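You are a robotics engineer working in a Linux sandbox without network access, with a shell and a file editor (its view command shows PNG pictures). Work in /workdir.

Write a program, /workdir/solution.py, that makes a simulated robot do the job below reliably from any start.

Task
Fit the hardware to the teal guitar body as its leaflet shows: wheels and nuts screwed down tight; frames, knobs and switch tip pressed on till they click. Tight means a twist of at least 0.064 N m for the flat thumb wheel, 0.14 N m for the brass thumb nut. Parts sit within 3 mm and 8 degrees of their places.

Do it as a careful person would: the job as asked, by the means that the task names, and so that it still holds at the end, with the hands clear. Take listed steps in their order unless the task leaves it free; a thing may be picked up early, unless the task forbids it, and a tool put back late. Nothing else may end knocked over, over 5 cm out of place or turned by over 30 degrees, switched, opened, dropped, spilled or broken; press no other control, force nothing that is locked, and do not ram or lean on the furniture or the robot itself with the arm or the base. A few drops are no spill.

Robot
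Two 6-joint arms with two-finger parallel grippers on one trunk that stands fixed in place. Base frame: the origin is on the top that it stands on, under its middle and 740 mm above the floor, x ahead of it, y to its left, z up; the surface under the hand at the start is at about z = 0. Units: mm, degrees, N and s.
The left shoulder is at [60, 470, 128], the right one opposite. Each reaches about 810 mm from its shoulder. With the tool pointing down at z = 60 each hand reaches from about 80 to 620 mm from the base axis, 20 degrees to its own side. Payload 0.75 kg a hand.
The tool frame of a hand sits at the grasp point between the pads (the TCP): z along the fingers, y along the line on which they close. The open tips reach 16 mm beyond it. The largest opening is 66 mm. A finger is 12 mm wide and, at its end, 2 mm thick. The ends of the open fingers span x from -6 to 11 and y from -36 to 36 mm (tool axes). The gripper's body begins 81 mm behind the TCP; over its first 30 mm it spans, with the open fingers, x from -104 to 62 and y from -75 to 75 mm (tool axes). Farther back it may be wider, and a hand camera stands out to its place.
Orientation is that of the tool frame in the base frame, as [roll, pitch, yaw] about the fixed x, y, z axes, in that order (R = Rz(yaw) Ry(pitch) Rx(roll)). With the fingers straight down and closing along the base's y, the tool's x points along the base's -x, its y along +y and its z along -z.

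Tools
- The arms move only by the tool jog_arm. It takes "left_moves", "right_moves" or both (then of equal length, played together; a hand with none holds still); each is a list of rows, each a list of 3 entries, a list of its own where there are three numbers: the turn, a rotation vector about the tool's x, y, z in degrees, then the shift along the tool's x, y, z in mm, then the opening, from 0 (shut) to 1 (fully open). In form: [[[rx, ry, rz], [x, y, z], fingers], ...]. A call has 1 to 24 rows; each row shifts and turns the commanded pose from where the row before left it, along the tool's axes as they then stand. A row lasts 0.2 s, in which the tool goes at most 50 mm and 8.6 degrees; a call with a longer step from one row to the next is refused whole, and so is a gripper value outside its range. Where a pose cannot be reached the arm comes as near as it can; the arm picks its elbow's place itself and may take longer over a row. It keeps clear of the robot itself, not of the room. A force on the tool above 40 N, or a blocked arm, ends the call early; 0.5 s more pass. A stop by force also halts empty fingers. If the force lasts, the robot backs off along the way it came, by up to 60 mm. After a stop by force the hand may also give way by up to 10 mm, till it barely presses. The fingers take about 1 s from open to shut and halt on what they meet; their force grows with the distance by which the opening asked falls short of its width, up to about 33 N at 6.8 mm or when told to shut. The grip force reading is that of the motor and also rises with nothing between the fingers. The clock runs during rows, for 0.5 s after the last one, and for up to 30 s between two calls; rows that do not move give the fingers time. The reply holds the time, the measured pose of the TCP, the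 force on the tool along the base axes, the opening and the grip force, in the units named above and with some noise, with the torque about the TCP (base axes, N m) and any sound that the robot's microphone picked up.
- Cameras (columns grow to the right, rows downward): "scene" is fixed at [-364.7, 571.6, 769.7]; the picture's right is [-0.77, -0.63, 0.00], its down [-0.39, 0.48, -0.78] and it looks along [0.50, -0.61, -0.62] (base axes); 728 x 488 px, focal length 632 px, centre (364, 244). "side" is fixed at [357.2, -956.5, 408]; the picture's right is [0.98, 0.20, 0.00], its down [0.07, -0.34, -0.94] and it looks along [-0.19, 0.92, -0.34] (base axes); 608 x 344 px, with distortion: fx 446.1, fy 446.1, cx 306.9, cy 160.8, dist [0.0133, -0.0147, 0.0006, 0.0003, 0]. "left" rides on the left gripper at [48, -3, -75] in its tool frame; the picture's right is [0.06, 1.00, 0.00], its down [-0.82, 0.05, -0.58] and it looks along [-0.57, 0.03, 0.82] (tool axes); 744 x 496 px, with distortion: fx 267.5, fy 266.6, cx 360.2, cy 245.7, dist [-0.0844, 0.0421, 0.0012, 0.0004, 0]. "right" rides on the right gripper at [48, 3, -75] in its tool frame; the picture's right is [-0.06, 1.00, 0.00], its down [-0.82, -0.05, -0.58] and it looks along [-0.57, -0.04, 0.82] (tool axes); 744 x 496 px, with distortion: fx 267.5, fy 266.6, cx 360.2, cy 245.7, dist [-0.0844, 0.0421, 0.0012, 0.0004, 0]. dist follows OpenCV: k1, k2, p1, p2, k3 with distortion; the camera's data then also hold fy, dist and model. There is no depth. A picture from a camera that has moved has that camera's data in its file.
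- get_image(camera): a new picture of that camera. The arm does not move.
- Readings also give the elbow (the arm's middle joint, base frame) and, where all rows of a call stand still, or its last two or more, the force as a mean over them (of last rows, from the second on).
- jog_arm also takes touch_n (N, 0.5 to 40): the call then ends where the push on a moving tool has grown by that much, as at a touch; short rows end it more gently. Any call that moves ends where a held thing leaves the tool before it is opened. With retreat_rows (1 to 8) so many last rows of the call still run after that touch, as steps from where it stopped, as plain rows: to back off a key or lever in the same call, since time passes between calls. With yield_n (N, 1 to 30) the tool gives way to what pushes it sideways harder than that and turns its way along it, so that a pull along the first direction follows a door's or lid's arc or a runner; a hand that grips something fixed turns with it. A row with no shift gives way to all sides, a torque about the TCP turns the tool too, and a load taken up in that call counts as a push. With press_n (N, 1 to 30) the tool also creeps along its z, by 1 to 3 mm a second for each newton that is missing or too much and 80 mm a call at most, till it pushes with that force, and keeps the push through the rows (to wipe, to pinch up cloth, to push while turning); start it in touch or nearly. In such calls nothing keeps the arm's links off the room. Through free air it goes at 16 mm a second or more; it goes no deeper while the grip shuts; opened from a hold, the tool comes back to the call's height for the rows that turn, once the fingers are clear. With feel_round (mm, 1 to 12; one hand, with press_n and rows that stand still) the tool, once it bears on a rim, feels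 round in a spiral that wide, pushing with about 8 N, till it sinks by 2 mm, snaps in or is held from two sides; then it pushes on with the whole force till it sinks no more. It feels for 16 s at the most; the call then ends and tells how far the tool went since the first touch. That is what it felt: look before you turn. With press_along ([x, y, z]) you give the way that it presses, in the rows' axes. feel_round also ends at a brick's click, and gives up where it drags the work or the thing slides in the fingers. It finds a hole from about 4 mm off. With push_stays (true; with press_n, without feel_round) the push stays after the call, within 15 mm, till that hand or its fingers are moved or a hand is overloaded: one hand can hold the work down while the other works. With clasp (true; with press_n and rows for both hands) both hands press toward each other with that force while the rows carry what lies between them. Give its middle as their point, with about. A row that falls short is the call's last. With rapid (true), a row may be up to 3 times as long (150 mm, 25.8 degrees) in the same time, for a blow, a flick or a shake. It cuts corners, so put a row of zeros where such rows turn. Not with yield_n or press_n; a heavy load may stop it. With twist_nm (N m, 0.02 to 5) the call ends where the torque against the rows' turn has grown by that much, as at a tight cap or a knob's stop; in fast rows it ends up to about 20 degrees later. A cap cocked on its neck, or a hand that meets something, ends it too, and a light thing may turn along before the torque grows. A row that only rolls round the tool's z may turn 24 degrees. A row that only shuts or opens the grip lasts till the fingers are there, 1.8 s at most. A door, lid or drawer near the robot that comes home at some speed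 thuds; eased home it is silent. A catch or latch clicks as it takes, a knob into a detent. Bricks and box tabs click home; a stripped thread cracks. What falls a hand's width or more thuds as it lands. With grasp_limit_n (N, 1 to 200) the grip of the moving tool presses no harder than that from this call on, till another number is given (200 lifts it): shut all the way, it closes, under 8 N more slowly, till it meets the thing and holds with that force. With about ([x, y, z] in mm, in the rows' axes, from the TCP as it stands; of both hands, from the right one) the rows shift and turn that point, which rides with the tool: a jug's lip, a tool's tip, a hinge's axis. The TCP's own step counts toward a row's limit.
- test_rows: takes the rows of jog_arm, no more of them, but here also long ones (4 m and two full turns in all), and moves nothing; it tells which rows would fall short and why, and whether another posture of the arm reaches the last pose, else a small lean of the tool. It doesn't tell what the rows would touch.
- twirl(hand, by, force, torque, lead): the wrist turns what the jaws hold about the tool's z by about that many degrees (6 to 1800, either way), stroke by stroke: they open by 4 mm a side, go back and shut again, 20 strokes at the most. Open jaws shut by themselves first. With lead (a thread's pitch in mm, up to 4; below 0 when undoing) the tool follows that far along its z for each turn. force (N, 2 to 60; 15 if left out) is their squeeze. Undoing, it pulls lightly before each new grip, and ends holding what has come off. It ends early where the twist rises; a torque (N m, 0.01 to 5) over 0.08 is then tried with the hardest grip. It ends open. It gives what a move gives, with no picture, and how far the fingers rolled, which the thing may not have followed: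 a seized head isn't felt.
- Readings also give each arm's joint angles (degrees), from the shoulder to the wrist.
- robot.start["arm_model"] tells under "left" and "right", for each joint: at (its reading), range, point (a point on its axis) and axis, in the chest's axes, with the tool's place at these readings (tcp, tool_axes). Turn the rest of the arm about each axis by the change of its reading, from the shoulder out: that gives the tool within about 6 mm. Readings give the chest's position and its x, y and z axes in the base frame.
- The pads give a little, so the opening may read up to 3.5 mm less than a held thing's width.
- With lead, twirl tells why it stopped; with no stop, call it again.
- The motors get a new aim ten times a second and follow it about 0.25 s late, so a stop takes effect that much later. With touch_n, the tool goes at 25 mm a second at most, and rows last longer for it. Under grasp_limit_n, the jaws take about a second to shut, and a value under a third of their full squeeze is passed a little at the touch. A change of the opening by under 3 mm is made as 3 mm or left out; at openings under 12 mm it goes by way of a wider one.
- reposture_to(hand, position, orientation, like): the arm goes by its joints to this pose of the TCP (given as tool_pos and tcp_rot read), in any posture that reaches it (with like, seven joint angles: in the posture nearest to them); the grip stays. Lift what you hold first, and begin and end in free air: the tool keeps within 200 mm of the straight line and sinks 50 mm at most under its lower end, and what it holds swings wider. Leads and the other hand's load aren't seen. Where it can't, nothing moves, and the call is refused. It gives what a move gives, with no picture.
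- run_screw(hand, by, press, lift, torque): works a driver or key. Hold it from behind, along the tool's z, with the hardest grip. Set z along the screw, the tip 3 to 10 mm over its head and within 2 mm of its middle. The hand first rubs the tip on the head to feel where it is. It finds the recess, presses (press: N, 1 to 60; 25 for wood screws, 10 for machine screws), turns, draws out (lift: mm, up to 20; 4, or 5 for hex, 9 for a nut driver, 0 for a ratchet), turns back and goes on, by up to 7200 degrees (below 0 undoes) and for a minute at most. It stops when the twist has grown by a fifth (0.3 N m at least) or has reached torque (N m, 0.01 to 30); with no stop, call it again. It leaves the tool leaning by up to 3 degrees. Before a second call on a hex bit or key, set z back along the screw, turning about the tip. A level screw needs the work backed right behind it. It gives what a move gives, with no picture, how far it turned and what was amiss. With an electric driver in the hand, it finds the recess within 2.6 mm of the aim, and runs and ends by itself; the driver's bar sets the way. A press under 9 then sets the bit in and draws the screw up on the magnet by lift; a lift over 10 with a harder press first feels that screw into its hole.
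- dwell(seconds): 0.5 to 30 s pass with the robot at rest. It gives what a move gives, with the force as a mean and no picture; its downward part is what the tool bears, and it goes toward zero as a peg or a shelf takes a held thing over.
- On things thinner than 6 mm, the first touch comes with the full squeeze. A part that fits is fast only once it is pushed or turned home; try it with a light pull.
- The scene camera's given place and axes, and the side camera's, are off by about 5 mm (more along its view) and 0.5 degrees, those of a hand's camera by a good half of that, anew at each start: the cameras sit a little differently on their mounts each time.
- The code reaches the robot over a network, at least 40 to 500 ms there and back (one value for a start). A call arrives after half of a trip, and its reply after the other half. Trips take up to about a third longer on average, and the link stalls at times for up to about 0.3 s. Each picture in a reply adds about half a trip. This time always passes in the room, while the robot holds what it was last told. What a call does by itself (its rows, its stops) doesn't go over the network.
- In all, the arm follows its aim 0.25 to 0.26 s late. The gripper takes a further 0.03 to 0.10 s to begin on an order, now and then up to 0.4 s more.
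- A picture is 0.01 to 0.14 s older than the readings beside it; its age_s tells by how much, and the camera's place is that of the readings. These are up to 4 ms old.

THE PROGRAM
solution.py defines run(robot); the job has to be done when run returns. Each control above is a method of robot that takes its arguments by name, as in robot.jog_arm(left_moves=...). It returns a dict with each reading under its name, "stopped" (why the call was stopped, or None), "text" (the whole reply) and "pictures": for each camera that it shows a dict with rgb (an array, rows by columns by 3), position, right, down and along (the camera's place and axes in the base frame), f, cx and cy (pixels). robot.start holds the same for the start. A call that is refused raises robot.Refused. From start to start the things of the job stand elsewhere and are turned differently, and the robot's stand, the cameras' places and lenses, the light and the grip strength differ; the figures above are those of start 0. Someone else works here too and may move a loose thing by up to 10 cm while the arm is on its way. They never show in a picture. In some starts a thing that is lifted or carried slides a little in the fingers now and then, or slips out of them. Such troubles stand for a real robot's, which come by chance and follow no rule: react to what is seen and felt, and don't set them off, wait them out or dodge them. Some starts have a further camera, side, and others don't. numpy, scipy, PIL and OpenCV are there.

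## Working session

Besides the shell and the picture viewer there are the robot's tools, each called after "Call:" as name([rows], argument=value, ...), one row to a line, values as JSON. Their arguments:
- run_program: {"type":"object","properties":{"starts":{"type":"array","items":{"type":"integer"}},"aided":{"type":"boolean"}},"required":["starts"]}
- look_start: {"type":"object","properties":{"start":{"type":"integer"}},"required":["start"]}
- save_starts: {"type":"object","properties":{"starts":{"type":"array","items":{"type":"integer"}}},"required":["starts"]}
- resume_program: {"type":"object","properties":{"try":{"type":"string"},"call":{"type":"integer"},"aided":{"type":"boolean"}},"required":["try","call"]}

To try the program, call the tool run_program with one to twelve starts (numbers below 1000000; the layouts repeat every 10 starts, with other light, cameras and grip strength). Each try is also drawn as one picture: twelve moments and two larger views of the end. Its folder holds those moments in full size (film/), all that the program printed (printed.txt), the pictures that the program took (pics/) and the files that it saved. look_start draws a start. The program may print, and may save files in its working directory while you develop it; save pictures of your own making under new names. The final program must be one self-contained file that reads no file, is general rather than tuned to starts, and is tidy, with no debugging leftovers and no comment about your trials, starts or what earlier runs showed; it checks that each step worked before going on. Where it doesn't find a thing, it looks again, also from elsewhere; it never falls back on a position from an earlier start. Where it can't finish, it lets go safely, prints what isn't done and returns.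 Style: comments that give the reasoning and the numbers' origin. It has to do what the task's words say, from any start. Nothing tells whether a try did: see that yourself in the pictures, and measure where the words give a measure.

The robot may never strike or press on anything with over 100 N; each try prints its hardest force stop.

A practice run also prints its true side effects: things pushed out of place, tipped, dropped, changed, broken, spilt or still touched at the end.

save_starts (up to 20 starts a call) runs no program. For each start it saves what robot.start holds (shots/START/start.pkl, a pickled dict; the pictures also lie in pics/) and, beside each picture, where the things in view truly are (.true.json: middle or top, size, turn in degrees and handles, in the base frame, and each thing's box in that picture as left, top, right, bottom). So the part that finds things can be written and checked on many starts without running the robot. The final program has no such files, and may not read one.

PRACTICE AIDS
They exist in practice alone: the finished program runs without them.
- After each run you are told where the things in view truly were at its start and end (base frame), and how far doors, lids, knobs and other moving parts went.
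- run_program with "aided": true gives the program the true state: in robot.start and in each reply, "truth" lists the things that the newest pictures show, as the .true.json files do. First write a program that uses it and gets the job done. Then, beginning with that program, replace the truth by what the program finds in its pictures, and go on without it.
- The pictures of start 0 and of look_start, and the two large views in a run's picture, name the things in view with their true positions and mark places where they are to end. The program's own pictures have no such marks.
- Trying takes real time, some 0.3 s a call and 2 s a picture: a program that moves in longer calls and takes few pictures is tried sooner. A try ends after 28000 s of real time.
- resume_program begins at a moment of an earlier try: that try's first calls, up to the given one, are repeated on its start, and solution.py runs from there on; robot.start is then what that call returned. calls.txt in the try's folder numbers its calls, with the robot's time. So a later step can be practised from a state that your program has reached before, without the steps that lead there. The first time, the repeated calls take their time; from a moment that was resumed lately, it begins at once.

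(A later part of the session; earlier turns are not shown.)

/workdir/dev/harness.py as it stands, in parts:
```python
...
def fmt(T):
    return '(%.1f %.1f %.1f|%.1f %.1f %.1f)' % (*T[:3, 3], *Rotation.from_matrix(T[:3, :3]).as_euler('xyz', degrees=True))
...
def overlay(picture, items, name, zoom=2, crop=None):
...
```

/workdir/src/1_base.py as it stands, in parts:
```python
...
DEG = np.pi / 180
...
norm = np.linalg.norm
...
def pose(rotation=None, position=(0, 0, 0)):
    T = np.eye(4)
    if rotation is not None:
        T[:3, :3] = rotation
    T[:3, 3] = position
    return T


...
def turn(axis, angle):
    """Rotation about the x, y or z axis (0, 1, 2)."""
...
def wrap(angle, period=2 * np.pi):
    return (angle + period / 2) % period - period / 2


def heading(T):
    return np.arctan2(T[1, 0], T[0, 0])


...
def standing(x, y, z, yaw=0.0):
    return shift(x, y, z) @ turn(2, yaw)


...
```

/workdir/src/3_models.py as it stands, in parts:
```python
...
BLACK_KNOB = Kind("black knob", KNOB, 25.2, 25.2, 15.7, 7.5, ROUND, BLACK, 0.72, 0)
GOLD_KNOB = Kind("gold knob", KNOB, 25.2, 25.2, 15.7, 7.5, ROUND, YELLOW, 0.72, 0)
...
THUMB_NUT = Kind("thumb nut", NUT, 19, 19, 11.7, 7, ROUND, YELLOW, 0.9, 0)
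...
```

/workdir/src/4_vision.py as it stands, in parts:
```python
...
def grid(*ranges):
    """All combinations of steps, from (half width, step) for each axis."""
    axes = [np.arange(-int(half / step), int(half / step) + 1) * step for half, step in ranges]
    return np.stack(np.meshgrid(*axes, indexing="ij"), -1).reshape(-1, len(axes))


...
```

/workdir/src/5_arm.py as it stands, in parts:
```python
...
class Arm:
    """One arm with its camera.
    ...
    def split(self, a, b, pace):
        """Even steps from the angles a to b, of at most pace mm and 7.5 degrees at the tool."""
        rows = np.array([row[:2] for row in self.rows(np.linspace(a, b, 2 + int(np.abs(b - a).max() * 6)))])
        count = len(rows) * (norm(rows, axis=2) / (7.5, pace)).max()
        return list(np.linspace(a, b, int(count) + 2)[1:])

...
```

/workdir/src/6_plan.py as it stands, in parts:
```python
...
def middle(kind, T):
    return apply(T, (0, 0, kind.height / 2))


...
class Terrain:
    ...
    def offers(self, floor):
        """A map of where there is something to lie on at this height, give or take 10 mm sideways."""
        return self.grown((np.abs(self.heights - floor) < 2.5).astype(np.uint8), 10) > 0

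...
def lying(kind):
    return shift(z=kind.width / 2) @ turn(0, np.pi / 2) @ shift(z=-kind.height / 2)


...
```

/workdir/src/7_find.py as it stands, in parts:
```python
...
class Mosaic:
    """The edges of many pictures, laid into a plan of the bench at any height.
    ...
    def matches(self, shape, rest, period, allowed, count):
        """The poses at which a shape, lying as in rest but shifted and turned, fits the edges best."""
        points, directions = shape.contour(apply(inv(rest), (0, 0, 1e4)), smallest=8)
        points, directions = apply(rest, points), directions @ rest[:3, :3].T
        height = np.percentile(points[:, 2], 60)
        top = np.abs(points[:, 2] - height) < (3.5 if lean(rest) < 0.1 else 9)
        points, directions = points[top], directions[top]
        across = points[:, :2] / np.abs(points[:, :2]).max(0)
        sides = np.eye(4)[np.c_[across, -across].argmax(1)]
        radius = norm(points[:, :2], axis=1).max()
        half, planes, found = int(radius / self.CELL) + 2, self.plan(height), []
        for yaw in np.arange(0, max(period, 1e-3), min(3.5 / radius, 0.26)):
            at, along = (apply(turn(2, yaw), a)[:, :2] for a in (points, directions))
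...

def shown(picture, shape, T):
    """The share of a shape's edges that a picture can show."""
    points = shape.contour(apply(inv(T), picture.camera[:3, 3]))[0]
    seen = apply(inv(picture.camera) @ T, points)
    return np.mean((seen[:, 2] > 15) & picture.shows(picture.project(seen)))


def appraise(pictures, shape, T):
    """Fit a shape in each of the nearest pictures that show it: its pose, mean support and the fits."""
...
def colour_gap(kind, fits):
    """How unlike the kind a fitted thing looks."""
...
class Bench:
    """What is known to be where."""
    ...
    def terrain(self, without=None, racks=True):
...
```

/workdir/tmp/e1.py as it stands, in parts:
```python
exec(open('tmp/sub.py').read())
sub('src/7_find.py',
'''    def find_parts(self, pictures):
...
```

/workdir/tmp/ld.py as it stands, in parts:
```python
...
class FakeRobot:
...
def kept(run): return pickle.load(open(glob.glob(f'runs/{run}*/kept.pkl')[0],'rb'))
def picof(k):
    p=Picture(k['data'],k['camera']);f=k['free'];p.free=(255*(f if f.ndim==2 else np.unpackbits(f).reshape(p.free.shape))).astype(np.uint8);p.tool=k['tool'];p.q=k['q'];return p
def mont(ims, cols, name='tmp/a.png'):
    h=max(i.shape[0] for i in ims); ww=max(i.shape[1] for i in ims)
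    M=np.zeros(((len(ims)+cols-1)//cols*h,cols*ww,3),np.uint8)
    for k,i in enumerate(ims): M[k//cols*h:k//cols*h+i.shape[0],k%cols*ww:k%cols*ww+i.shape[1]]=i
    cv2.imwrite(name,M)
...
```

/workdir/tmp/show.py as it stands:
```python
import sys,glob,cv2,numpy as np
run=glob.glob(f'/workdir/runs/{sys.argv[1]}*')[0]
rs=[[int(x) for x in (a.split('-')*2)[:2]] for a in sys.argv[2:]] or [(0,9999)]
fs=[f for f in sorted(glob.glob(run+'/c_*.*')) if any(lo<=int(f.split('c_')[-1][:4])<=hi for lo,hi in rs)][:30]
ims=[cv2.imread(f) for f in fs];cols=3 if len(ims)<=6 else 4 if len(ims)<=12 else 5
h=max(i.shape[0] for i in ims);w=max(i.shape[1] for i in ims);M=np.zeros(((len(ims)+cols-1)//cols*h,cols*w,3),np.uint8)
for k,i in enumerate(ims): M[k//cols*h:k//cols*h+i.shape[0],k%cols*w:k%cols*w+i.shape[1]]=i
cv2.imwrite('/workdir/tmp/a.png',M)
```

View /workdir/tmp/a.png

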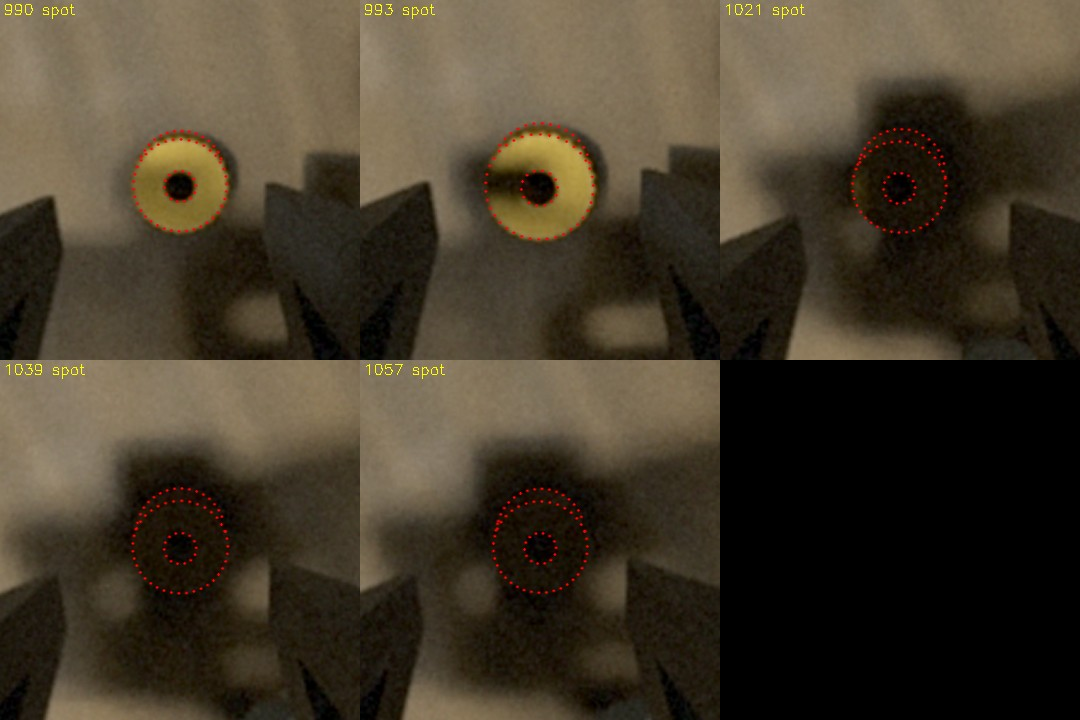

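```bash
cd /workdir; for a in "130 14 15" "133 9 10" "133 14 15" "133 16 17" "135 14 15" "136 14 15"; do set -- $a; echo "--- $a"; sed -n "/===== $2 /,/===== $3 /p" runs/030_start$1/notes.txt | sed -n '/DROP/,$p' | grep -vE "rack|in hand|body|lower " | sed 's/ T\[.*//' | cut -c1-170 | head -22; done
```

```text
--- 130 14 15
[1786] DROP 100 (139.2 -107.4 118.0|-179.7 -9.6 165.0)
[1786] TROUBLE dropped
[1790] ===== 14 black knob  
[1805] seek black knob []
[1820] seek black knob []
[1915] seek black knob []
[1995] seek black knob []
[1995] TROUBLE it is nowhere to be seen
[1995] FAILED it is nowhere to be seen
[1996] ===== 15 gold knob  
--- 133 9 10
[961] DROP 30 (221.8 -455.5 49.9|179.9 0.0 -179.9)
[961] TROUBLE dropped
[965] ===== 9 thumb nut  
[980]    gone switch tip (320.5 -394.7 11.5|110.0 0.0 -166.6) 0.54
[980]    cand thumb nut (221.4 -455.3 -0.0|-0.1 0.1 -0.0) 1.02 0.07 0.9 4
[980]    cand switch tip (319.4 -393.1 6.3|90.0 0.0 -164.0) 0.94 0.18 0.7 3
[980]    cand switch tip (315.4 -374.2 6.3|90.0 0.0 0.6) 0.74 0.18 1.0 4
[980]    cand switch tip (420.1 -454.1 6.3|90.0 0.0 10.2) 0.69 1.77 2.0 4
[980]    cand switch tip (376.3 -455.0 6.3|90.0 0.0 -2.0) 0.69 1.83 0.9 4
[980]    cand switch tip (314.0 -394.6 12.3|90.0 0.0 -164.1) 0.8 0.17 1.3 3
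[980]    cand switch tip (307.7 -375.6 12.3|90.0 0.0 26.6) 0.56 0.13 2.3 4
[980] seek thumb nut ['(221.4 -455.3 -0.0|-0.1 0.1 -0.0)']
[981] plan thumb nut right 1.3 (221.4 -455.3 -0.0|-0.1 0.1 -0.0) tool (224.4 -455.3 19.2|-0.1 0.1 -0.0) fit 
[983] spot (0.15 -0.73 -0.95|0.06 -0.13 -0.00) z -1.0 0.72 73
[986] spot (0.02 0.60 -0.85|0.09 0.03 -0.00) z -1.9 0.87 74
[990] at grip [ 0.28  0.19 -0.02]
[991] shut 16.8 [-0.25  0.29 -0.49]
[993]   <  heard: thud | row 9: the held thing left the tool [cmd=meas]
[993] TROUBLE stopped in row 9 (right hand): the held thing left the tool
[997] ===== 9 thumb nut  
[1012] seek thumb nut []
[1027] seek thumb nut []
--- 133 14 15
[1624] DROP 100 (513.1 -360.0 118.3|180.0 -0.3 -165.1)
[1624] TROUBLE dropped
[1628] ===== 14 black knob  
[1643]    cand black knob (498.6 -185.6 54.5|90.1 0.0 -91.0) 0.78 0.0 2.3 2
[1643] seek black knob ['(498.6 -185.6 54.5|90.1 0.0 -91.0)']
[1644] plan black knob right 12.6 (498.6 -185.6 54.5|90.1 0.0 -91.0) tool (481.6 -185.3 64.1|-0.0 35.1 179.0) regrip (510.0 -360.0 0.0|0.0 0.0 -15.0)
[1647] spot (11.37 -0.50 -0.09|-0.11 -0.89 -0.00) z 42.4 0.76 60
[1650] spot (-4.00 0.20 -3.28|-0.15 0.21 0.00) z 42.1 0.73 63
[1666]    cand black knob (506.0 -346.7 0.1|0.0 -0.0 0.0) 0.76 0.21 2.6 4
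[1666] seek black knob ['(506.0 -346.7 0.1|0.0 -0.0 0.0)']
[1667] plan black knob right 0.0 (506.0 -346.7 0.1|0.0 -0.0 0.0) tool (506.0 -343.7 19.8|-0.0 -0.0 90.0) fit 
[1669] spot (-4.68 8.49 0.43|0.04 -0.08 0.00) z 0.5 0.42 118
[1684]    cand black knob (502.8 -137.3 12.5|90.1 -0.0 -84.4) 0.71 0.7 0.6 2
[1684] seek black knob []
[1699] seek black knob []
[1794] seek black knob []
[1874] seek black knob []
[1874] TROUBLE it is nowhere to be seen
[1874] FAILED it is nowhere to be seen
[1875] ===== 15 gold knob  
--- 133 16 17
[1926] DROP 100 (136.2 -148.1 120.7|179.9 -9.6 165.2)
[1926] TROUBLE dropped
[1930] ===== 16 gold knob  
[1945]    cand gold knob (236.5 -59.6 57.6|0.0 0.3 -0.0) 0.69 0.0 3.7 2
[1945] seek gold knob ['(236.5 -59.6 57.6|0.0 0.3 -0.0)']
[1946] plan gold knob right 0.0 (236.5 -59.6 57.6|0.0 0.3 -0.0) tool (238.7 -57.5 77.2|0.2 0.2 45.0) fit 
[1948] spot (5.00 7.05 0.41|0.09 -0.02 0.00) z 57.9 0.65 117
[1951] spot (0.40 -0.38 -0.02|-0.08 -0.00 -0.00) z 57.8 0.64 117
[1956] at grip [ 0.7  -0.96  0.76]
[1957] TROUBLE it is not between the fingers
[1961] ===== 16 gold knob  
[1976] seek gold knob []
[1991] seek gold knob []
[2086]    cand gold knob (327.9 -100.1 54.6|90.2 0.0 -179.6) 0.69 0.61 5.6 4
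[2086] seek gold knob []
[2166] seek gold knob []
[2166] TROUBLE it is nowhere to be seen
[2166] FAILED it is nowhere to be seen
[2168] real 1615 cpu 245
--- 135 14 15
[1585] DROP 30 (211.1 -270.7 50.9|-179.9 0.3 -134.2)
[1585] TROUBLE dropped
[1589] ===== 14 black knob  
[1604] seek black knob []
[1619] seek black knob []
[1714] seek black knob []
[1755]   < test_rows right hand would fall short: row 12 (row 12: the arm is stretched; short by 19.0 mm and 3.0 degrees; another posture of the arm reaches the last pose
[1757]   <  right hand out of reach, approached as far as the arm can: row 11 (row 11: the arm is stretched; short by 10.0 mm and 1.0 degrees)
[1758] reset [-0.89 -0.19 -9.17] [-0.6 -0.4  1.5]
[1758] TROUBLE the arm cannot get there
[1759] ===== 14 black knob  
[1854] seek black knob []
[1895]   < test_rows right hand would fall short: row 12 (row 12: the arm is stretched; short by 10.0 mm and 2.0 degrees; another posture of the arm reaches the last pose
[1934]    cand black knob (205.6 -265.3 0.1|-0.1 -0.0 0.0) 0.64 0.65 2.6 4
[1934] seek black knob []
[1934] TROUBLE it is nowhere to be seen
[1934] FAILED it is nowhere to be seen
[1935] ===== 15 gold knob  
--- 136 14 15
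[1615] DROP 100 (330.3 -300.6 122.1|-179.8 0.1 -150.4)
[1615] TROUBLE dropped
[1619] ===== 14 black knob  
[1634] seek black knob []
[1649] seek black knob []
[1744]    cand black knob (325.2 -102.4 54.6|90.1 0.0 -179.0) 0.69 0.57 4.4 4
[1744] seek black knob []
[1824] seek black knob []
[1824] TROUBLE it is nowhere to be seen
[1824] FAILED it is nowhere to be seen
[1825] ===== 15 gold knob  
```

```bash
cd /workdir; cat src/2_shapes.py | sed -n 1,157p; cat > tmp/t52.py <<'E'
exec(open('tmp/ld.py').read())
def seekset(run,n):
    B,cal=pickle.load(open(f'runs/{run}/cal.pkl','rb')); arms={}
    for side,off,m in cal: a=arms[side]=Arm(FakeRobot(2),side,[]); a.offsets=off; a.mount=m
    K=[k for k in pickle.load(open(f'runs/{run}/kept.pkl','rb')) if k['tag']=='seek' and k['n']==n]
    return [picof(k) for k in K],B,arms
CASES=[('030_start130',1805,BLACK_KNOB,(145,-141),8),('030_start133',1027,THUMB_NUT,(314,-411),18),('030_start133',1643,BLACK_KNOB,(508,-333),-147),
('030_start133',1945,GOLD_KNOB,(83,-159),-80),('030_start135',1604,BLACK_KNOB,(209,-261),-148),('030_start136',1634,BLACK_KNOB,(328,-283),-140)]
if __name__=='__main__':
  ims=[]
  for run,n,kind,at,yaw in CASES:
    P,B,arms=seekset(run,n); best=None
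    for y in range(0,360,15):
      for dx,dy in grid((10,10),(10,10)):
        T=standing(at[0]+dx,at[1]+dy,0,y*DEG)@lying(kind); r=appraise(P,kind.shape,T)
        if best is None or r[1]>best[1]: best=r
    T,s,fits=best; print(run,kind.name,fmt(T),round(s/kind.clarity,2),[round(f.support,2) for _,f in fits],colour_gap(kind,fits))
    m=Mosaic(P); c=m.matches(kind.shape,lying(kind),2*np.pi,lambda at: np.ones(len(at),bool),40)
    print('   ',[(i,fmt(x)) for i,x in enumerate(c) if norm(middle(kind,x)-middle(kind,T))<15])
    for p,f in fits: ims.append(cv2.resize(overlay(p,[(kind.shape,f.pose)],'',3),(280,280)))
    ims+=[ims[0]*0]*(4-len(fits))
  mont(ims[:24],6)
E
python3 tmp/t52.py
```

```text
# ---------------------------------------------------------------- shapes

def along_edges(corners, z, step=2.0, closed=True):
    """Points on a polygon's sides, clear of its corners, and the sides' directions."""
    corners = np.array(corners, float)
    ends = np.roll(corners, -1, 0)
    points, directions = [], []
    for a, b in list(zip(corners, ends))[:None if closed else -1]:
        n = max(2, int(norm(b - a) / step))
        points.append(a + (np.arange(n)[:, None] + 1) / (n + 1) * (b - a))
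        directions.append(np.tile((b - a) / norm(b - a), (n, 1)))
    points, directions = np.vstack(points), np.vstack(directions)
    return np.c_[points, np.full(len(points), z)], np.c_[directions, np.zeros(len(points))]


def along_circle(radius, z, at=(0, 0)):
    a = np.linspace(0, 2 * np.pi, int(np.clip(4 * radius, 14, 48)), endpoint=False)
    return (np.c_[at[0] + radius * np.cos(a), at[1] + radius * np.sin(a), 0 * a + z],
            np.c_[-np.sin(a), np.cos(a), 0 * a])


def rectangle(width, length, at=(0, 0)):
    return np.array([(-1, -1), (1, -1), (1, 1), (-1, 1)]) * (width / 2, length / 2) + at


def facing(eye, z):
    """1 if the eye looks down on a level face, -1 if up; 0 if it sees it edge on, within 5 degrees."""
    return np.sign(eye[2] - z) * (abs(eye[2] - z) > 0.087 * norm(eye[:2]))


class Solid:
    """An upright convex column from z0 to z1: the base of Cylinder and Prism.

    edges names those that show in a picture: "top", "foot" and "sides".
    """

    def contour(self, eye):
        for name, (points, directions), faces_eye in (("top", self.top, facing(eye, self.z1) > 0),
                                                      ("foot", self.foot, facing(eye, self.z0) < 0)):
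            if name in self.edges:
                outward = np.c_[directions[:, 1], -directions[:, 0]]
                keep = faces_eye | ((outward * (eye[:2] - points[:, :2])).sum(1) > 0)
                yield points[keep], directions[keep]
        n = int((self.z1 - self.z0) / 1.6) - 1
        if "sides" in self.edges and n > 1:
            for a, b in self.uprights(eye):
                a, b = np.r_[a, self.z0], np.r_[b, self.z1]
                yield np.linspace(a, b, n + 2)[1:-1], np.tile((b - a) / norm(b - a), (n, 1))

    def hides(self, points, eye, margin):
        """Which points have this solid, grown by margin, between them and the eye."""
        ray = eye - points
        rise = np.where(np.abs(ray[:, 2]) < 1e-6, 1e-6, ray[:, 2])
        a, b = (self.z0 - margin - points[:, 2]) / rise, (self.z1 + margin - points[:, 2]) / rise
        enter, leave = np.maximum(np.minimum(a, b), 0), np.minimum(np.maximum(a, b), 1)
        return (enter < leave) & self.crossed(points[:, :2], ray[:, :2], enter, leave, margin)


class Cylinder(Solid):
    def __init__(self, radius, z0, z1, at=(0, 0), edges="top foot sides", top_radius=None):
        self.radius, self.top_radius = radius, top_radius or radius
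        self.z0, self.z1, self.at, self.edges = z0, z1, np.array(at, float), edges
        self.top, self.foot = along_circle(self.top_radius, z1, at), along_circle(radius, z0, at)

    def uprights(self, eye):
        off = eye[:2] - self.at
        widening = (self.top_radius - self.radius) / (self.z1 - self.z0)
        radius = self.radius + widening * (eye[2] - self.z0)
        if norm(off) < abs(radius) + 0.2 * abs(eye[2] - self.z1):   # seen end on
            return []
        a = np.arctan2(off[1], off[0]) + np.array([-1, 1]) * np.arccos(radius / norm(off))
        return [(self.at + self.radius * d, self.at + self.top_radius * d)
                for d in np.c_[np.cos(a), np.sin(a)]]

    def crossed(self, start, ray, enter, leave, margin):
        start = start - self.at
        t = np.clip(-(start * ray).sum(1) / ((ray * ray).sum(1) + 1e-9), enter, leave)
        return norm(start + t[:, None] * ray, axis=1) < self.top_radius + margin


class Cone(Cylinder):
    """The tapering end of a cylinder.  Its foot shows where it is the outline, and all round from above."""

    def contour(self, eye):
        yield from super().contour(eye)
        points, directions = self.foot
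        outward = (np.c_[directions[:, 1], -directions[:, 0]] * (eye - points)[:, :2]).sum(1)
        taper = (self.radius - self.top_radius) / (self.z1 - self.z0)
        from_above = norm(eye[:2]) < 0.65 * (eye[2] - self.z0)
        keep = ((outward < 0) | from_above) & (outward + taper * (eye[2] - self.z0) > 0)
        yield points[keep], directions[keep]


class Prism(Solid):
    def __init__(self, corners, z0, z1, edges="top foot sides"):
        self.corners, self.z0, self.z1, self.edges = np.array(corners, float), z0, z1, edges
        self.top, self.foot = along_edges(corners, z1), along_edges(corners, z0)
        side = np.roll(self.corners, -1, 0) - self.corners
        self.normals = np.c_[side[:, 1], -side[:, 0]] / norm(side, axis=1)[:, None]

    def uprights(self, eye):
        near = (self.normals * (eye[:2] - self.corners)).sum(1) > 0
        return [(corner, corner) for corner in self.corners[near != np.roll(near, 1)]]

    def crossed(self, start, ray, enter, leave, margin):
        room = (self.normals * self.corners).sum(1) + margin - start @ self.normals.T
        rate = ray @ self.normals.T
        t = room / np.where(np.abs(rate) < 1e-9, 1e-9, rate)
        enter = np.maximum(enter, np.where(rate < 0, t, -np.inf).max(1))
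        return enter < np.minimum(leave, np.where(rate >= 0, t, np.inf).min(1))


class Shape:
    """Solids, plus lines drawn on faces that look up (marks) or down (undermarks)."""

    def __init__(self, solids, marks=(), undermarks=()):
        self.solids, self.marks, self.undermarks = list(solids), list(marks), list(undermarks)

    def contour(self, eye, smallest=0):
        """Points on the edges that the eye can see, and the edges' directions."""
        lines = [line for solid in self.solids for line in solid.contour(eye)]
        lines += [line for line in self.marks if facing(eye, line[0][0, 2]) > 0]
        lines += [line for line in self.undermarks if facing(eye, line[0][0, 2]) < 0]
        lines = [line for line in lines if len(line[0]) and np.ptp(line[0], axis=0).max() > smallest]
        points, directions = (np.vstack(a) for a in zip(*lines))
        # Where an edge is foreshortened its points would pile up, so they are thinned out.
        length = norm(np.cross(directions, points - eye), axis=1) / norm(points - eye, axis=1)
        seen = (np.diff(np.floor(np.cumsum(np.minimum(1.2 * length, 1))), prepend=0) > 0)
        seen &= (length > 0.2) & ~self.hides(points, eye, -0.4)
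        return points[seen], directions[seen]

    def hides(self, points, eye, margin):
        return np.any([solid.hides(points, eye, margin) for solid in self.solids], axis=0)


class Assembly:
    """A shape with parts on it, which are given with their poses in its axes; below z = 0 they are sunk in.

    The parts have some play, so each joins in with a few edge points only.
    """

    def __init__(self, shape, parts):
        self.things = [(shape, np.eye(4))] + parts

    def contour(self, eye):
        lines = []
        for i, (shape, T) in enumerate(self.things):
            points, directions = shape.contour(apply(inv(T), eye))
            some = slice(None, None, len(points) // 24 + 1 if i else 1)
            lines.append((apply(T, points[some]), directions[some] @ T[:3, :3].T, 0 * points[some, 0] + i))
        points, directions, owners = map(np.concatenate, zip(*lines))
        seen = points[:, 2] > -0.5
        for i, (shape, T) in enumerate(self.things):
            seen &= (owners == i) | ~shape.hides(apply(inv(T), points), apply(inv(T), eye), 1.2)
        return points[seen], directions[seen]
030_start130 black knob (142.4 -150.2 12.5|90.0 -0.0 -170.1) 0.77 [np.float64(0.75), np.float64(0.37), np.float64(0.4), np.float64(0.67)] 0.1031034827232361
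    []
030_start133 thumb nut (304.0 -410.4 9.5|89.9 -0.0 17.2) 0.92 [np.float64(0.84), np.float64(0.84), np.float64(0.78), np.float64(0.86)] 0.24000002145767213
    [(10, '(301.3 -415.9 9.5|90.0 0.0 104.3)'), (11, '(312.6 -413.2 9.5|90.0 0.0 -77.0)')]
030_start133 black knob (497.2 -332.9 12.6|89.9 0.0 25.5) 0.82 [np.float64(0.53), np.float64(0.67), np.float64(0.61), np.float64(0.56)] 0.16731836795806887
    []
030_start133 gold knob (72.7 -165.9 12.5|90.0 0.0 100.6) 1.04 [np.float64(0.72), np.float64(0.76), np.float64(0.82), np.float64(0.7)] 0.1692671597003937
    []
030_start135 black knob (209.3 -270.0 12.6|90.0 -0.0 -148.5) 0.97 [np.float64(0.72), np.float64(0.7), np.float64(0.6), np.float64(0.75)] 0.44002887010574343
    []
030_start136 black knob (320.4 -284.9 12.5|90.0 -0.0 40.3) 1.03 [np.float64(0.83), np.float64(0.77), np.float64(0.76), np.float64(0.61)] 5.960464455334602e-09
    []
```

View /workdir/tmp/a.png

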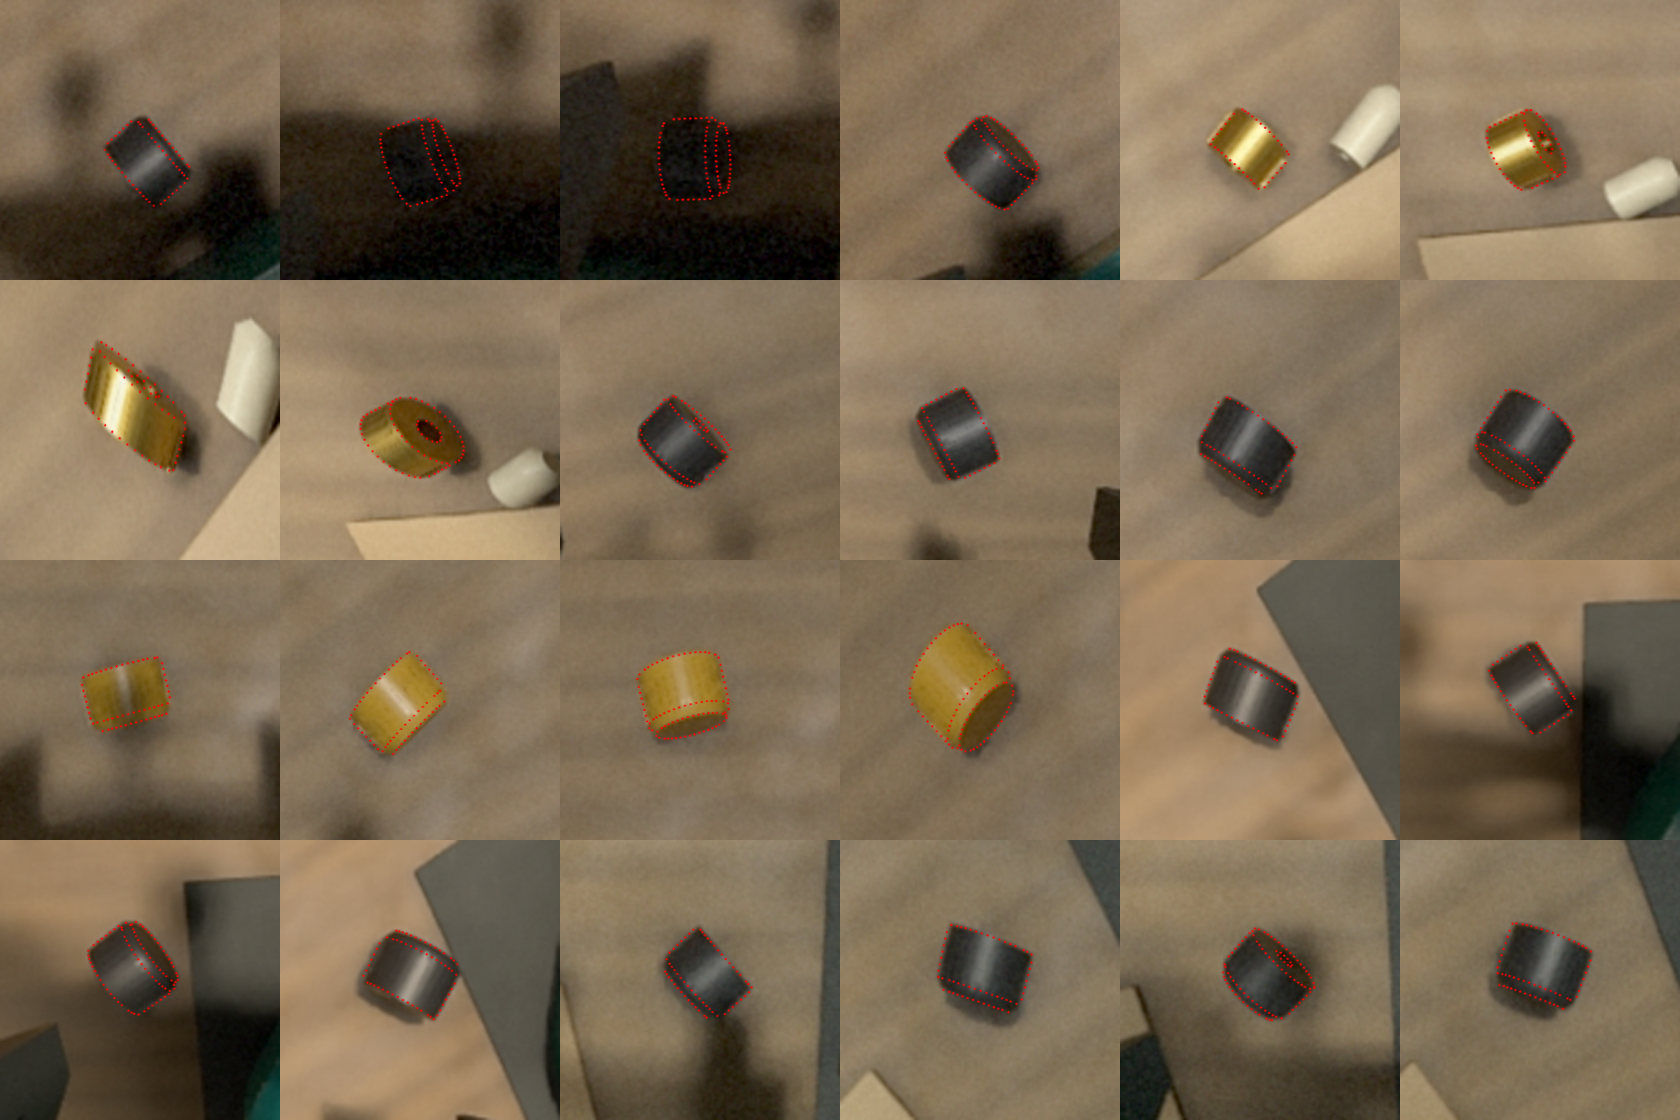

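```bash
cd /workdir; cat > tmp/t53.py <<'E'
exec(open('tmp/t52.py').read().split("if __name__")[0])
import inspect
TR=[(142.4,-150.2,-170.1),(304,-410.4,17.2),(497.2,-332.9,25.5),(72.7,-165.9,100.6),(209.3,-270,-148.5),(320.4,-284.9,40.3)]
src=open('src/7_find.py').read().split('def shown')[0]
for (run,n,kind,at,yaw),tr in zip(CASES,TR):
    P,B,arms=seekset(run,n); T=pose((turn(2,tr[2]*DEG)@lying(kind))[:3,:3],(tr[0],tr[1],kind.width/2)); out=[]
    b=Bench(list(arms.values()),B); terrain=b.terrain(racks=False); allowed=terrain.offers(0)
    m=Mosaic(P)
    for f in (0.5,0.6,0.7,0.8):
        g=dict(globals()); exec(src.replace("height = np.percentile(points[:, 2], 60)",f"height = {f*kind.width}").replace("else 9)","else 99)"),g)
        c=g['Mosaic'].matches(m,kind.shape,lying(kind),2*np.pi,lambda at: terrain.at(allowed,at),30)
        out.append(f'{f}: '+' '.join('%d(%.0f,%.0f)'%(i,norm(middle(kind,x)-middle(kind,T)),wrap(heading(x)-heading(T))/DEG) for i,x in enumerate(c) if norm(middle(kind,x)-middle(kind,T))<12))
    print(run,kind.name,' | '.join(out))
E
python3 tmp/t53.py
```

```text
030_start130 black knob 0.5: 6(6,73) | 0.6: 2(1,4) 3(3,-176) | 0.7: 2(1,4) 3(3,-176) | 0.8: 2(1,4) 3(1,-176)
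030_start133 thumb nut 0.5: 4(3,-79) 5(3,102) 22(7,87) 23(7,-94) | 0.6: 4(3,102) 5(3,-79) 18(7,87) 19(7,-94) | 0.7: 7(3,102) 9(3,-79) 17(6,-94) | 0.8: 3(3,102) 4(3,-79)
030_start133 black knob 0.5: 0(4,-109) 1(5,71) 2(7,-81) 4(6,99) | 0.6: 0(5,71) 1(4,-109) 3(7,-81) 5(6,99) | 0.7: 0(5,71) 1(4,-95) 4(7,-81) 5(7,99) | 0.8: 0(2,2) 3(1,-178)
030_start133 gold knob 0.5: 0(2,-4) 1(3,176) | 0.6: 0(2,-4) 1(2,176) | 0.7: 0(2,176) 1(1,-4) | 0.8: 0(2,176) 1(1,-4)
030_start135 black knob 0.5: 0(1,-4) 1(2,176) | 0.6: 0(1,-4) 1(2,176) | 0.7: 0(1,-4) 1(2,176) | 0.8: 0(1,-4) 1(2,176)
030_start136 black knob 0.5: 1(1,1) 4(1,-179) | 0.6: 0(0,1) 2(1,-179) | 0.7: 0(2,1) 1(1,-179) | 0.8: 0(2,1) 1(1,-179)
```

```bash
cd /workdir; for a in "130 12 13" "133 12 13" "134 12 13"; do set -- $a; echo "--- $a"; sed -n "/===== $2 /,/===== $3 /p" runs/030_start$1/notes.txt | sed -n '/DROP/,$p' | grep -vE "rack|body|lower |at grip" | sed 's/ T\[.*//' | cut -c1-170 | head -48; done; sed -n 215,240p src/4_vision.py; grep -n "def lean" -A4 src/1_base.py
```

```text
--- 130 12 13
[1506] DROP 100 (152.8 4.5 118.0|179.5 -14.8 -164.9) 
[1506] TROUBLE dropped
[1510] ===== 12 switch tip  
[1525]    cand switch tip (180.4 -87.9 6.2|90.0 -0.0 -92.0) 0.78 1.07 0.5 2
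[1525]    cand switch tip (160.7 -88.6 6.3|90.0 0.0 102.6) 0.69 0.22 2.1 3
[1525] seek switch tip ['(160.7 -88.6 6.3|90.0 0.0 102.6)'] 
[1526]   < test_rows right hand would fall short: row 11, 12, 13 (row 11: the arm would meet the other arm; short by 5.0 mm and 2.0 degrees; no clear posture reaches the 
[1527] plan switch tip right 3.7 (160.7 -88.6 6.3|90.0 0.0 102.6) tool (163.9 -87.2 22.2|0.0 -5.0 174.6) shove (140.7 -148.6 6.3|90.0 0.0 102.6)
[1531] spot (24.79 -0.23 15.59|0.01 -119.74 -0.03) z -0.2 0.59 31 
[1547]    cand switch tip (182.0 -87.7 6.2|90.0 -0.0 -91.5) 0.69 0.64 0.8 4
[1547]    cand switch tip (161.6 -88.1 6.2|89.9 -0.0 90.4) 0.69 0.7 0.4 4
[1547] seek switch tip [] 
[1562] seek switch tip [] 
[1657]    cand switch tip (181.6 -87.6 6.2|90.0 0.0 -91.4) 0.8 1.16 1.6 4
[1657]    cand switch tip (429.7 -288.6 12.3|90.0 -0.0 -91.6) 0.73 0.8 3.5 4
[1657]    cand switch tip (-39.7 -470.8 0.0|0.0 0.0 -0.0) 0.77 1.34 0.0 1
[1657]    cand switch tip (446.1 205.4 11.5|110.0 0.0 178.5) 0.7 0.8 1.9 3
[1657] seek switch tip [] 
[1737]    cand switch tip (182.0 -87.5 6.3|90.0 0.0 -90.7) 0.75 1.42 0.7 3
[1737]    cand switch tip (182.0 -87.5 6.3|90.0 0.0 -90.7) 0.75 1.42 0.7 3
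[1737]    cand switch tip (161.9 -88.0 6.3|90.0 -0.0 90.7) 0.58 1.97 0.2 2
[1737] seek switch tip [] 
[1737] TROUBLE it is nowhere to be seen
[1737] FAILED it is nowhere to be seen
[1738] ===== 13 black knob  
--- 133 12 13
[1503] DROP 100 (153.0 2.8 120.4|179.7 -14.8 -164.7) 
[1503] TROUBLE dropped
[1507] ===== 12 switch tip  
[1522]    cand switch tip (168.0 -121.2 6.2|90.0 0.0 148.6) 0.76 0.15 0.4 2
[1522] seek switch tip ['(168.0 -121.2 6.2|90.0 0.0 148.6)'] 
[1522] TROUBLE it lies where no hand can take it
[1522] FAILED it lies where no hand can take it
[1523] ===== 13 black knob  
--- 134 12 13
[1152] DROP 100 (153.8 -59.2 122.8|179.7 -15.1 -164.9) 
[1152] TROUBLE dropped
[1156] ===== 12 switch tip  
[1173]    cand switch tip (127.9 37.6 6.2|90.0 0.0 -31.3) 0.8 0.13 0.3 2
[1173] seek switch tip ['(127.9 37.6 6.2|90.0 0.0 -31.3)'] 
[1174] plan switch tip left 16.9 (127.9 37.6 6.2|90.0 0.0 -31.3) tool (126.3 35.0 17.6|0.0 25.0 58.7) regrip (459.1 365.2 6.3|90.0 0.0 -60.0)
[1177] spot (-0.08 -0.99 -1.11|-0.01 4.07 0.00) z -1.1 1.06 31 
[1180] spot (-0.23 -0.37 0.28|-0.03 0.61 0.00) z -1.5 1.06 31 
[1186] shut 11.2 [-3.64  1.21  0.97]
[1188] in hand (0.04 -0.00 -0.39|-0.00 0.06 0.01) 0.69 13 w 11.2
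[1190] in hand (0.31 -0.01 -0.48|0.02 0.03 -0.04) 1.0 13 w 11.2
[1197] put down (459.1 365.2 6.3|90.0 0.0 -60.0) sunk 4.7
[1201] plan switch tip left 11.2 (459.2 364.5 6.3|90.0 0.0 -60.0) tool (443.3 355.3 19.0|0.0 -50.0 30.0) regrip (450.0 360.0 0.0|0.0 0.0 -105.0)
[1203] spot (2.43 -2.76 0.27|-0.26 -0.83 -0.00) z -2.8 0.92 45 
[1206] spot (-0.10 0.17 0.24|-0.01 -0.43 -0.00) z -2.6 0.9 58 
[1211] shut 11.2 [-0.36  1.18 -0.41]
[1213] in hand (0.05 -0.05 -0.12|-0.17 -0.09 -0.16) 0.74 31 w 11.2
[1216] in hand (0.52 0.00 -0.32|-0.04 0.94 -0.03) 0.87 31 w 11.2
[1222] put down (450.0 360.0 0.0|0.0 0.0 -105.0) sunk 3.2
[1226] plan switch tip left 0.3 (448.3 359.7 0.0|0.0 0.0 -105.0) tool (451.2 359.0 23.2|0.0 0.0 -15.0) fit 
[1228] spot (-0.26 -0.84 -0.37|0.10 0.12 0.00) z -0.4 0.9 57 
[1231] spot (0.21 -0.03 -0.37|0.11 0.09 0.00) z -0.8 1.01 58 
[1236] shut 11.0 [-0.02  0.32 -0.28]
[1239] in hand (-3.93 0.07 7.37|-0.09 3.48 -0.04) 0.83 23 w 11.0
[1241] in hand (-1.18 0.09 1.91|-0.12 1.17 -0.06) 0.81 48 w 11.0
[1243] in hand (0.13 0.04 -0.28|-0.03 -0.03 -0.03) 0.81 72 w 11.0
[1246] hover [-0.07  1.25  1.72]
[1252] lowered [ -4.5    6.52 -13.65] of 10.3 
[1252] TROUBLE it did not go onto its place
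[1254] ===== 12 switch tip held 
[1256] in hand (-1.50 0.13 6.51|-0.23 -20.19 -0.10) 0.54 35 w 11.0
[1258] in hand (8.74 -0.16 -5.91|-0.08 -18.79 -0.00) 0.72 60 w 11.0
[1259] in hand (0.20 -0.06 -0.44|-0.01 0.25 0.01) 0.76 29 w 11.0
[1261] in hand (0.08 -0.07 -0.45|-0.07 -4.17 -0.03) 0.84 32 w 11.0
[1268] put down (330.0 360.0 0.0|0.0 0.0 -105.0) sunk 4.6
[1271] TROUBLE it has turned in the fingers
[1273] ===== 12 switch tip  
[1274] plan switch tip left 0.3 (329.9 359.5 0.0|0.0 0.0 -105.0) tool (332.8 358.7 23.2|0.0 0.0 -15.0) fit 
[1276] spot (0.30 -0.90 -0.11|-0.00 0.04 -0.00) z -0.1 0.91 56 
[1279] spot (0.35 0.13 -0.03|0.07 0.03 0.00) z -0.2 0.88 58 
[1284] shut 11.0 [-0.13 -0.41 -1.43]
[1287] in hand (-3.18 0.07 7.21|0.01 3.65 -0.04) 0.83 23 w 11.0
[1289] in hand (0.11 0.04 -0.17|-0.01 -0.24 -0.02) 0.86 44 w 11.0
[1291] in hand (0.10 0.04 -0.15|-0.04 -0.28 -0.02) 0.86 66 w 11.0
[1293] hover [ 0.17 -0.01  3.54]
[1298] lowered [ 0.51  1.19 -6.12] of 10.3 
[1299] push 12 [-1.4   1.26 -1.14] [-2.54  2.03 13.9 ] 11.0 []
[1300] push 16 [-2.3   2.4  -2.93] [ 1.27 -1.9  19.43] 11.0 []
    """The best distinct placements among the poses shifted by the offsets (base axes)."""
    fields = [cv2.GaussianBlur(picture.edge_field, (0, 0), blur) for picture in pictures]
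    found = []
    for T in poses:
        score = np.zeros(len(offsets))
        for picture, field in zip(pictures, fields):
            points, directions = shape.contour(apply(inv(T), picture.camera[:3, 3]))
            every = max(1, len(points) // 70)
            to_camera = inv(picture.camera) @ T
            seen = apply(to_camera, points[::every])
            _, n = picture.across(seen, directions[::every] @ to_camera[:3, :3].T)
            uv = picture.project(seen[None] + (offsets @ picture.camera[:3, :3])[:, None])
            wanted = np.c_[n[:, 0] ** 2 - n[:, 1] ** 2, 2 * n[:, 0] * n[:, 1]]
            score += (lookup(field, uv) * wanted).sum(2).mean(1)
        for _ in range(keep):
            best = score.argmax()
            found.append((score[best], shift(*offsets[best]) @ T))
            score[norm(offsets - offsets[best], axis=1) < 3] = -1
    chosen = []
    for _, T in sorted(found, key=lambda f: -f[0]):
        steps = [to_vector(inv(other) @ T) for other in chosen]
        if all(norm(s[:3]) > 2.5 or norm(s[3:]) > 8 * DEG for s in steps):
            chosen.append(T)
        if len(chosen) == keep:
            break
    return chosen
66:def lean(T):
67-    """Angle between a pose's z axis and straight up."""
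68-    return np.arccos(np.clip(T[2, 2], -1, 1))
69-
70-
```

```bash
cd /workdir; python3 tmp/show.py 030_start134 1170-1440; sed -n "/===== 12 /,/===== 13 /p" runs/030_start134/notes.txt | sed -n '/^.1300/,$p' | grep -vE "rack|body|lower |at grip" | sed 's/ T\[.*//' | cut -c1-150 | head -60
```

```text
[1300] push 16 [-2.3   2.4  -2.93] [ 1.27 -1.9  19.43] 11.0 []
[1301] push 20 [ -7.64   7.76 -21.33] [-1.05  0.33 11.8 ] 11.0 []
[1302] push 24 [ -7.37   7.51 -21.55] [-3.61  2.79 33.94] 11.0 []
[1307] regrip [ -1.03   1.08 -30.99] 
[1312]   again [-0.99  0.81 -0.42]
[1313] TROUBLE it is not between the fingers
[1317] ===== 12 switch tip  
[1318] inspect (-0.18 -0.45 0.39|0.78 0.27 0.00) 0.41 59 
[1321] inspect (0.14 0.34 0.07|0.62 -0.24 0.00) 0.49 57 
[1324] inspect (0.04 -0.06 -0.21|-0.76 -0.17 0.00) 0.44 56 
[1327] inspect (0.03 0.17 0.13|-1.42 1.28 0.00) 0.46 58 
[1342]    cand switch tip (430.8 110.4 48.2|90.0 0.0 -105.9) 0.96 0.0 0.8 4
[1342] seek switch tip ['(430.8 110.4 48.2|90.0 0.0 -105.9)'] 
[1343] plan switch tip left 15.6 (430.8 110.4 48.2|90.0 0.0 -105.9) tool (423.1 112.6 63.7|0.0 -0.0 -15.9) regrip (400.5 240.0 6.3|90.0 0.0 -90.0)
[1345] spot (0.39 0.54 -0.11|0.09 -1.49 0.00) z 42.4 0.96 38 
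[1348] spot (0.14 1.09 0.17|0.18 0.08 0.00) z 43.5 0.88 40 
[1355] shut 11.0 [-0.84  0.56 -0.21]
[1357] in hand (-0.88 0.02 2.26|-0.02 -17.07 0.00) 1.0 12 w 11.0
[1359] in hand (-0.40 -0.01 0.15|0.01 0.28 -0.02) 0.65 17 w 11.0
[1365] put down (400.5 240.0 6.3|90.0 0.0 -90.0) sunk 3.1
[1369] plan switch tip left 11.2 (400.7 239.0 6.3|90.0 0.0 -90.0) tool (382.3 239.0 19.0|0.0 -50.0 -0.0) regrip (450.0 360.0 0.0|0.0 0.0 -105.0)
[1371] spot (2.87 -2.13 -1.67|-0.23 -0.26 -0.02) z -2.1 0.97 44 
[1374] spot (-0.21 -0.29 -1.58|0.36 -0.14 0.00) z -2.5 0.84 58 
[1379] shut 11.2 [-0.53 -2.31  0.63]
[1381] in hand (-0.27 0.05 -2.03|0.17 2.79 0.15) 0.73 30 w 11.2
[1384] in hand (0.67 -0.04 -0.55|0.04 0.46 0.02) 0.86 29 w 11.2
[1392] put down (450.0 360.0 0.0|0.0 0.0 -105.0) sunk 3.9
[1396] plan switch tip left 0.3 (450.3 360.2 0.0|0.0 0.0 -105.0) tool (453.2 359.4 23.2|0.0 0.0 -15.0) fit 
[1398] spot (-0.31 -0.12 -0.48|0.15 0.06 -0.00) z -0.5 1.01 57 
[1401] spot (0.16 0.08 -0.20|0.09 0.04 -0.00) z -0.7 1.05 58 
[1406] shut 11.0 [-1.24 -1.2  -0.84]
[1409] in hand (-4.06 0.06 7.95|-0.07 3.64 -0.03) 0.79 24 w 11.0
[1411] in hand (0.09 0.05 -0.16|-0.04 -0.07 -0.03) 0.77 48 w 11.0
[1413] in hand (0.08 0.05 -0.13|-0.06 -0.07 -0.03) 0.78 72 w 11.0
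[1416] hover [ 0.93 -0.18  2.67]
[1422] lowered [-3.28  4.6  -9.43] of 10.3 
[1422] TROUBLE it did not go onto its place
[1424] ===== 12 switch tip held 
[1426] in hand (2.92 -0.03 -1.53|0.03 -23.36 0.02) 0.78 32 w 11.0
[1427] in hand (0.05 -0.06 -0.15|-0.03 0.11 0.02) 0.72 32 w 11.0
[1429] in hand (0.38 0.02 -1.27|-0.05 -5.12 -0.03) 0.9 31 w 11.0
[1435] put down (390.0 360.0 0.0|0.0 0.0 -105.0) sunk 3.7
[1438] TROUBLE it has turned in the fingers
[1438] FAILED it has turned in the fingers
[1439] ===== 13 black knob  
```

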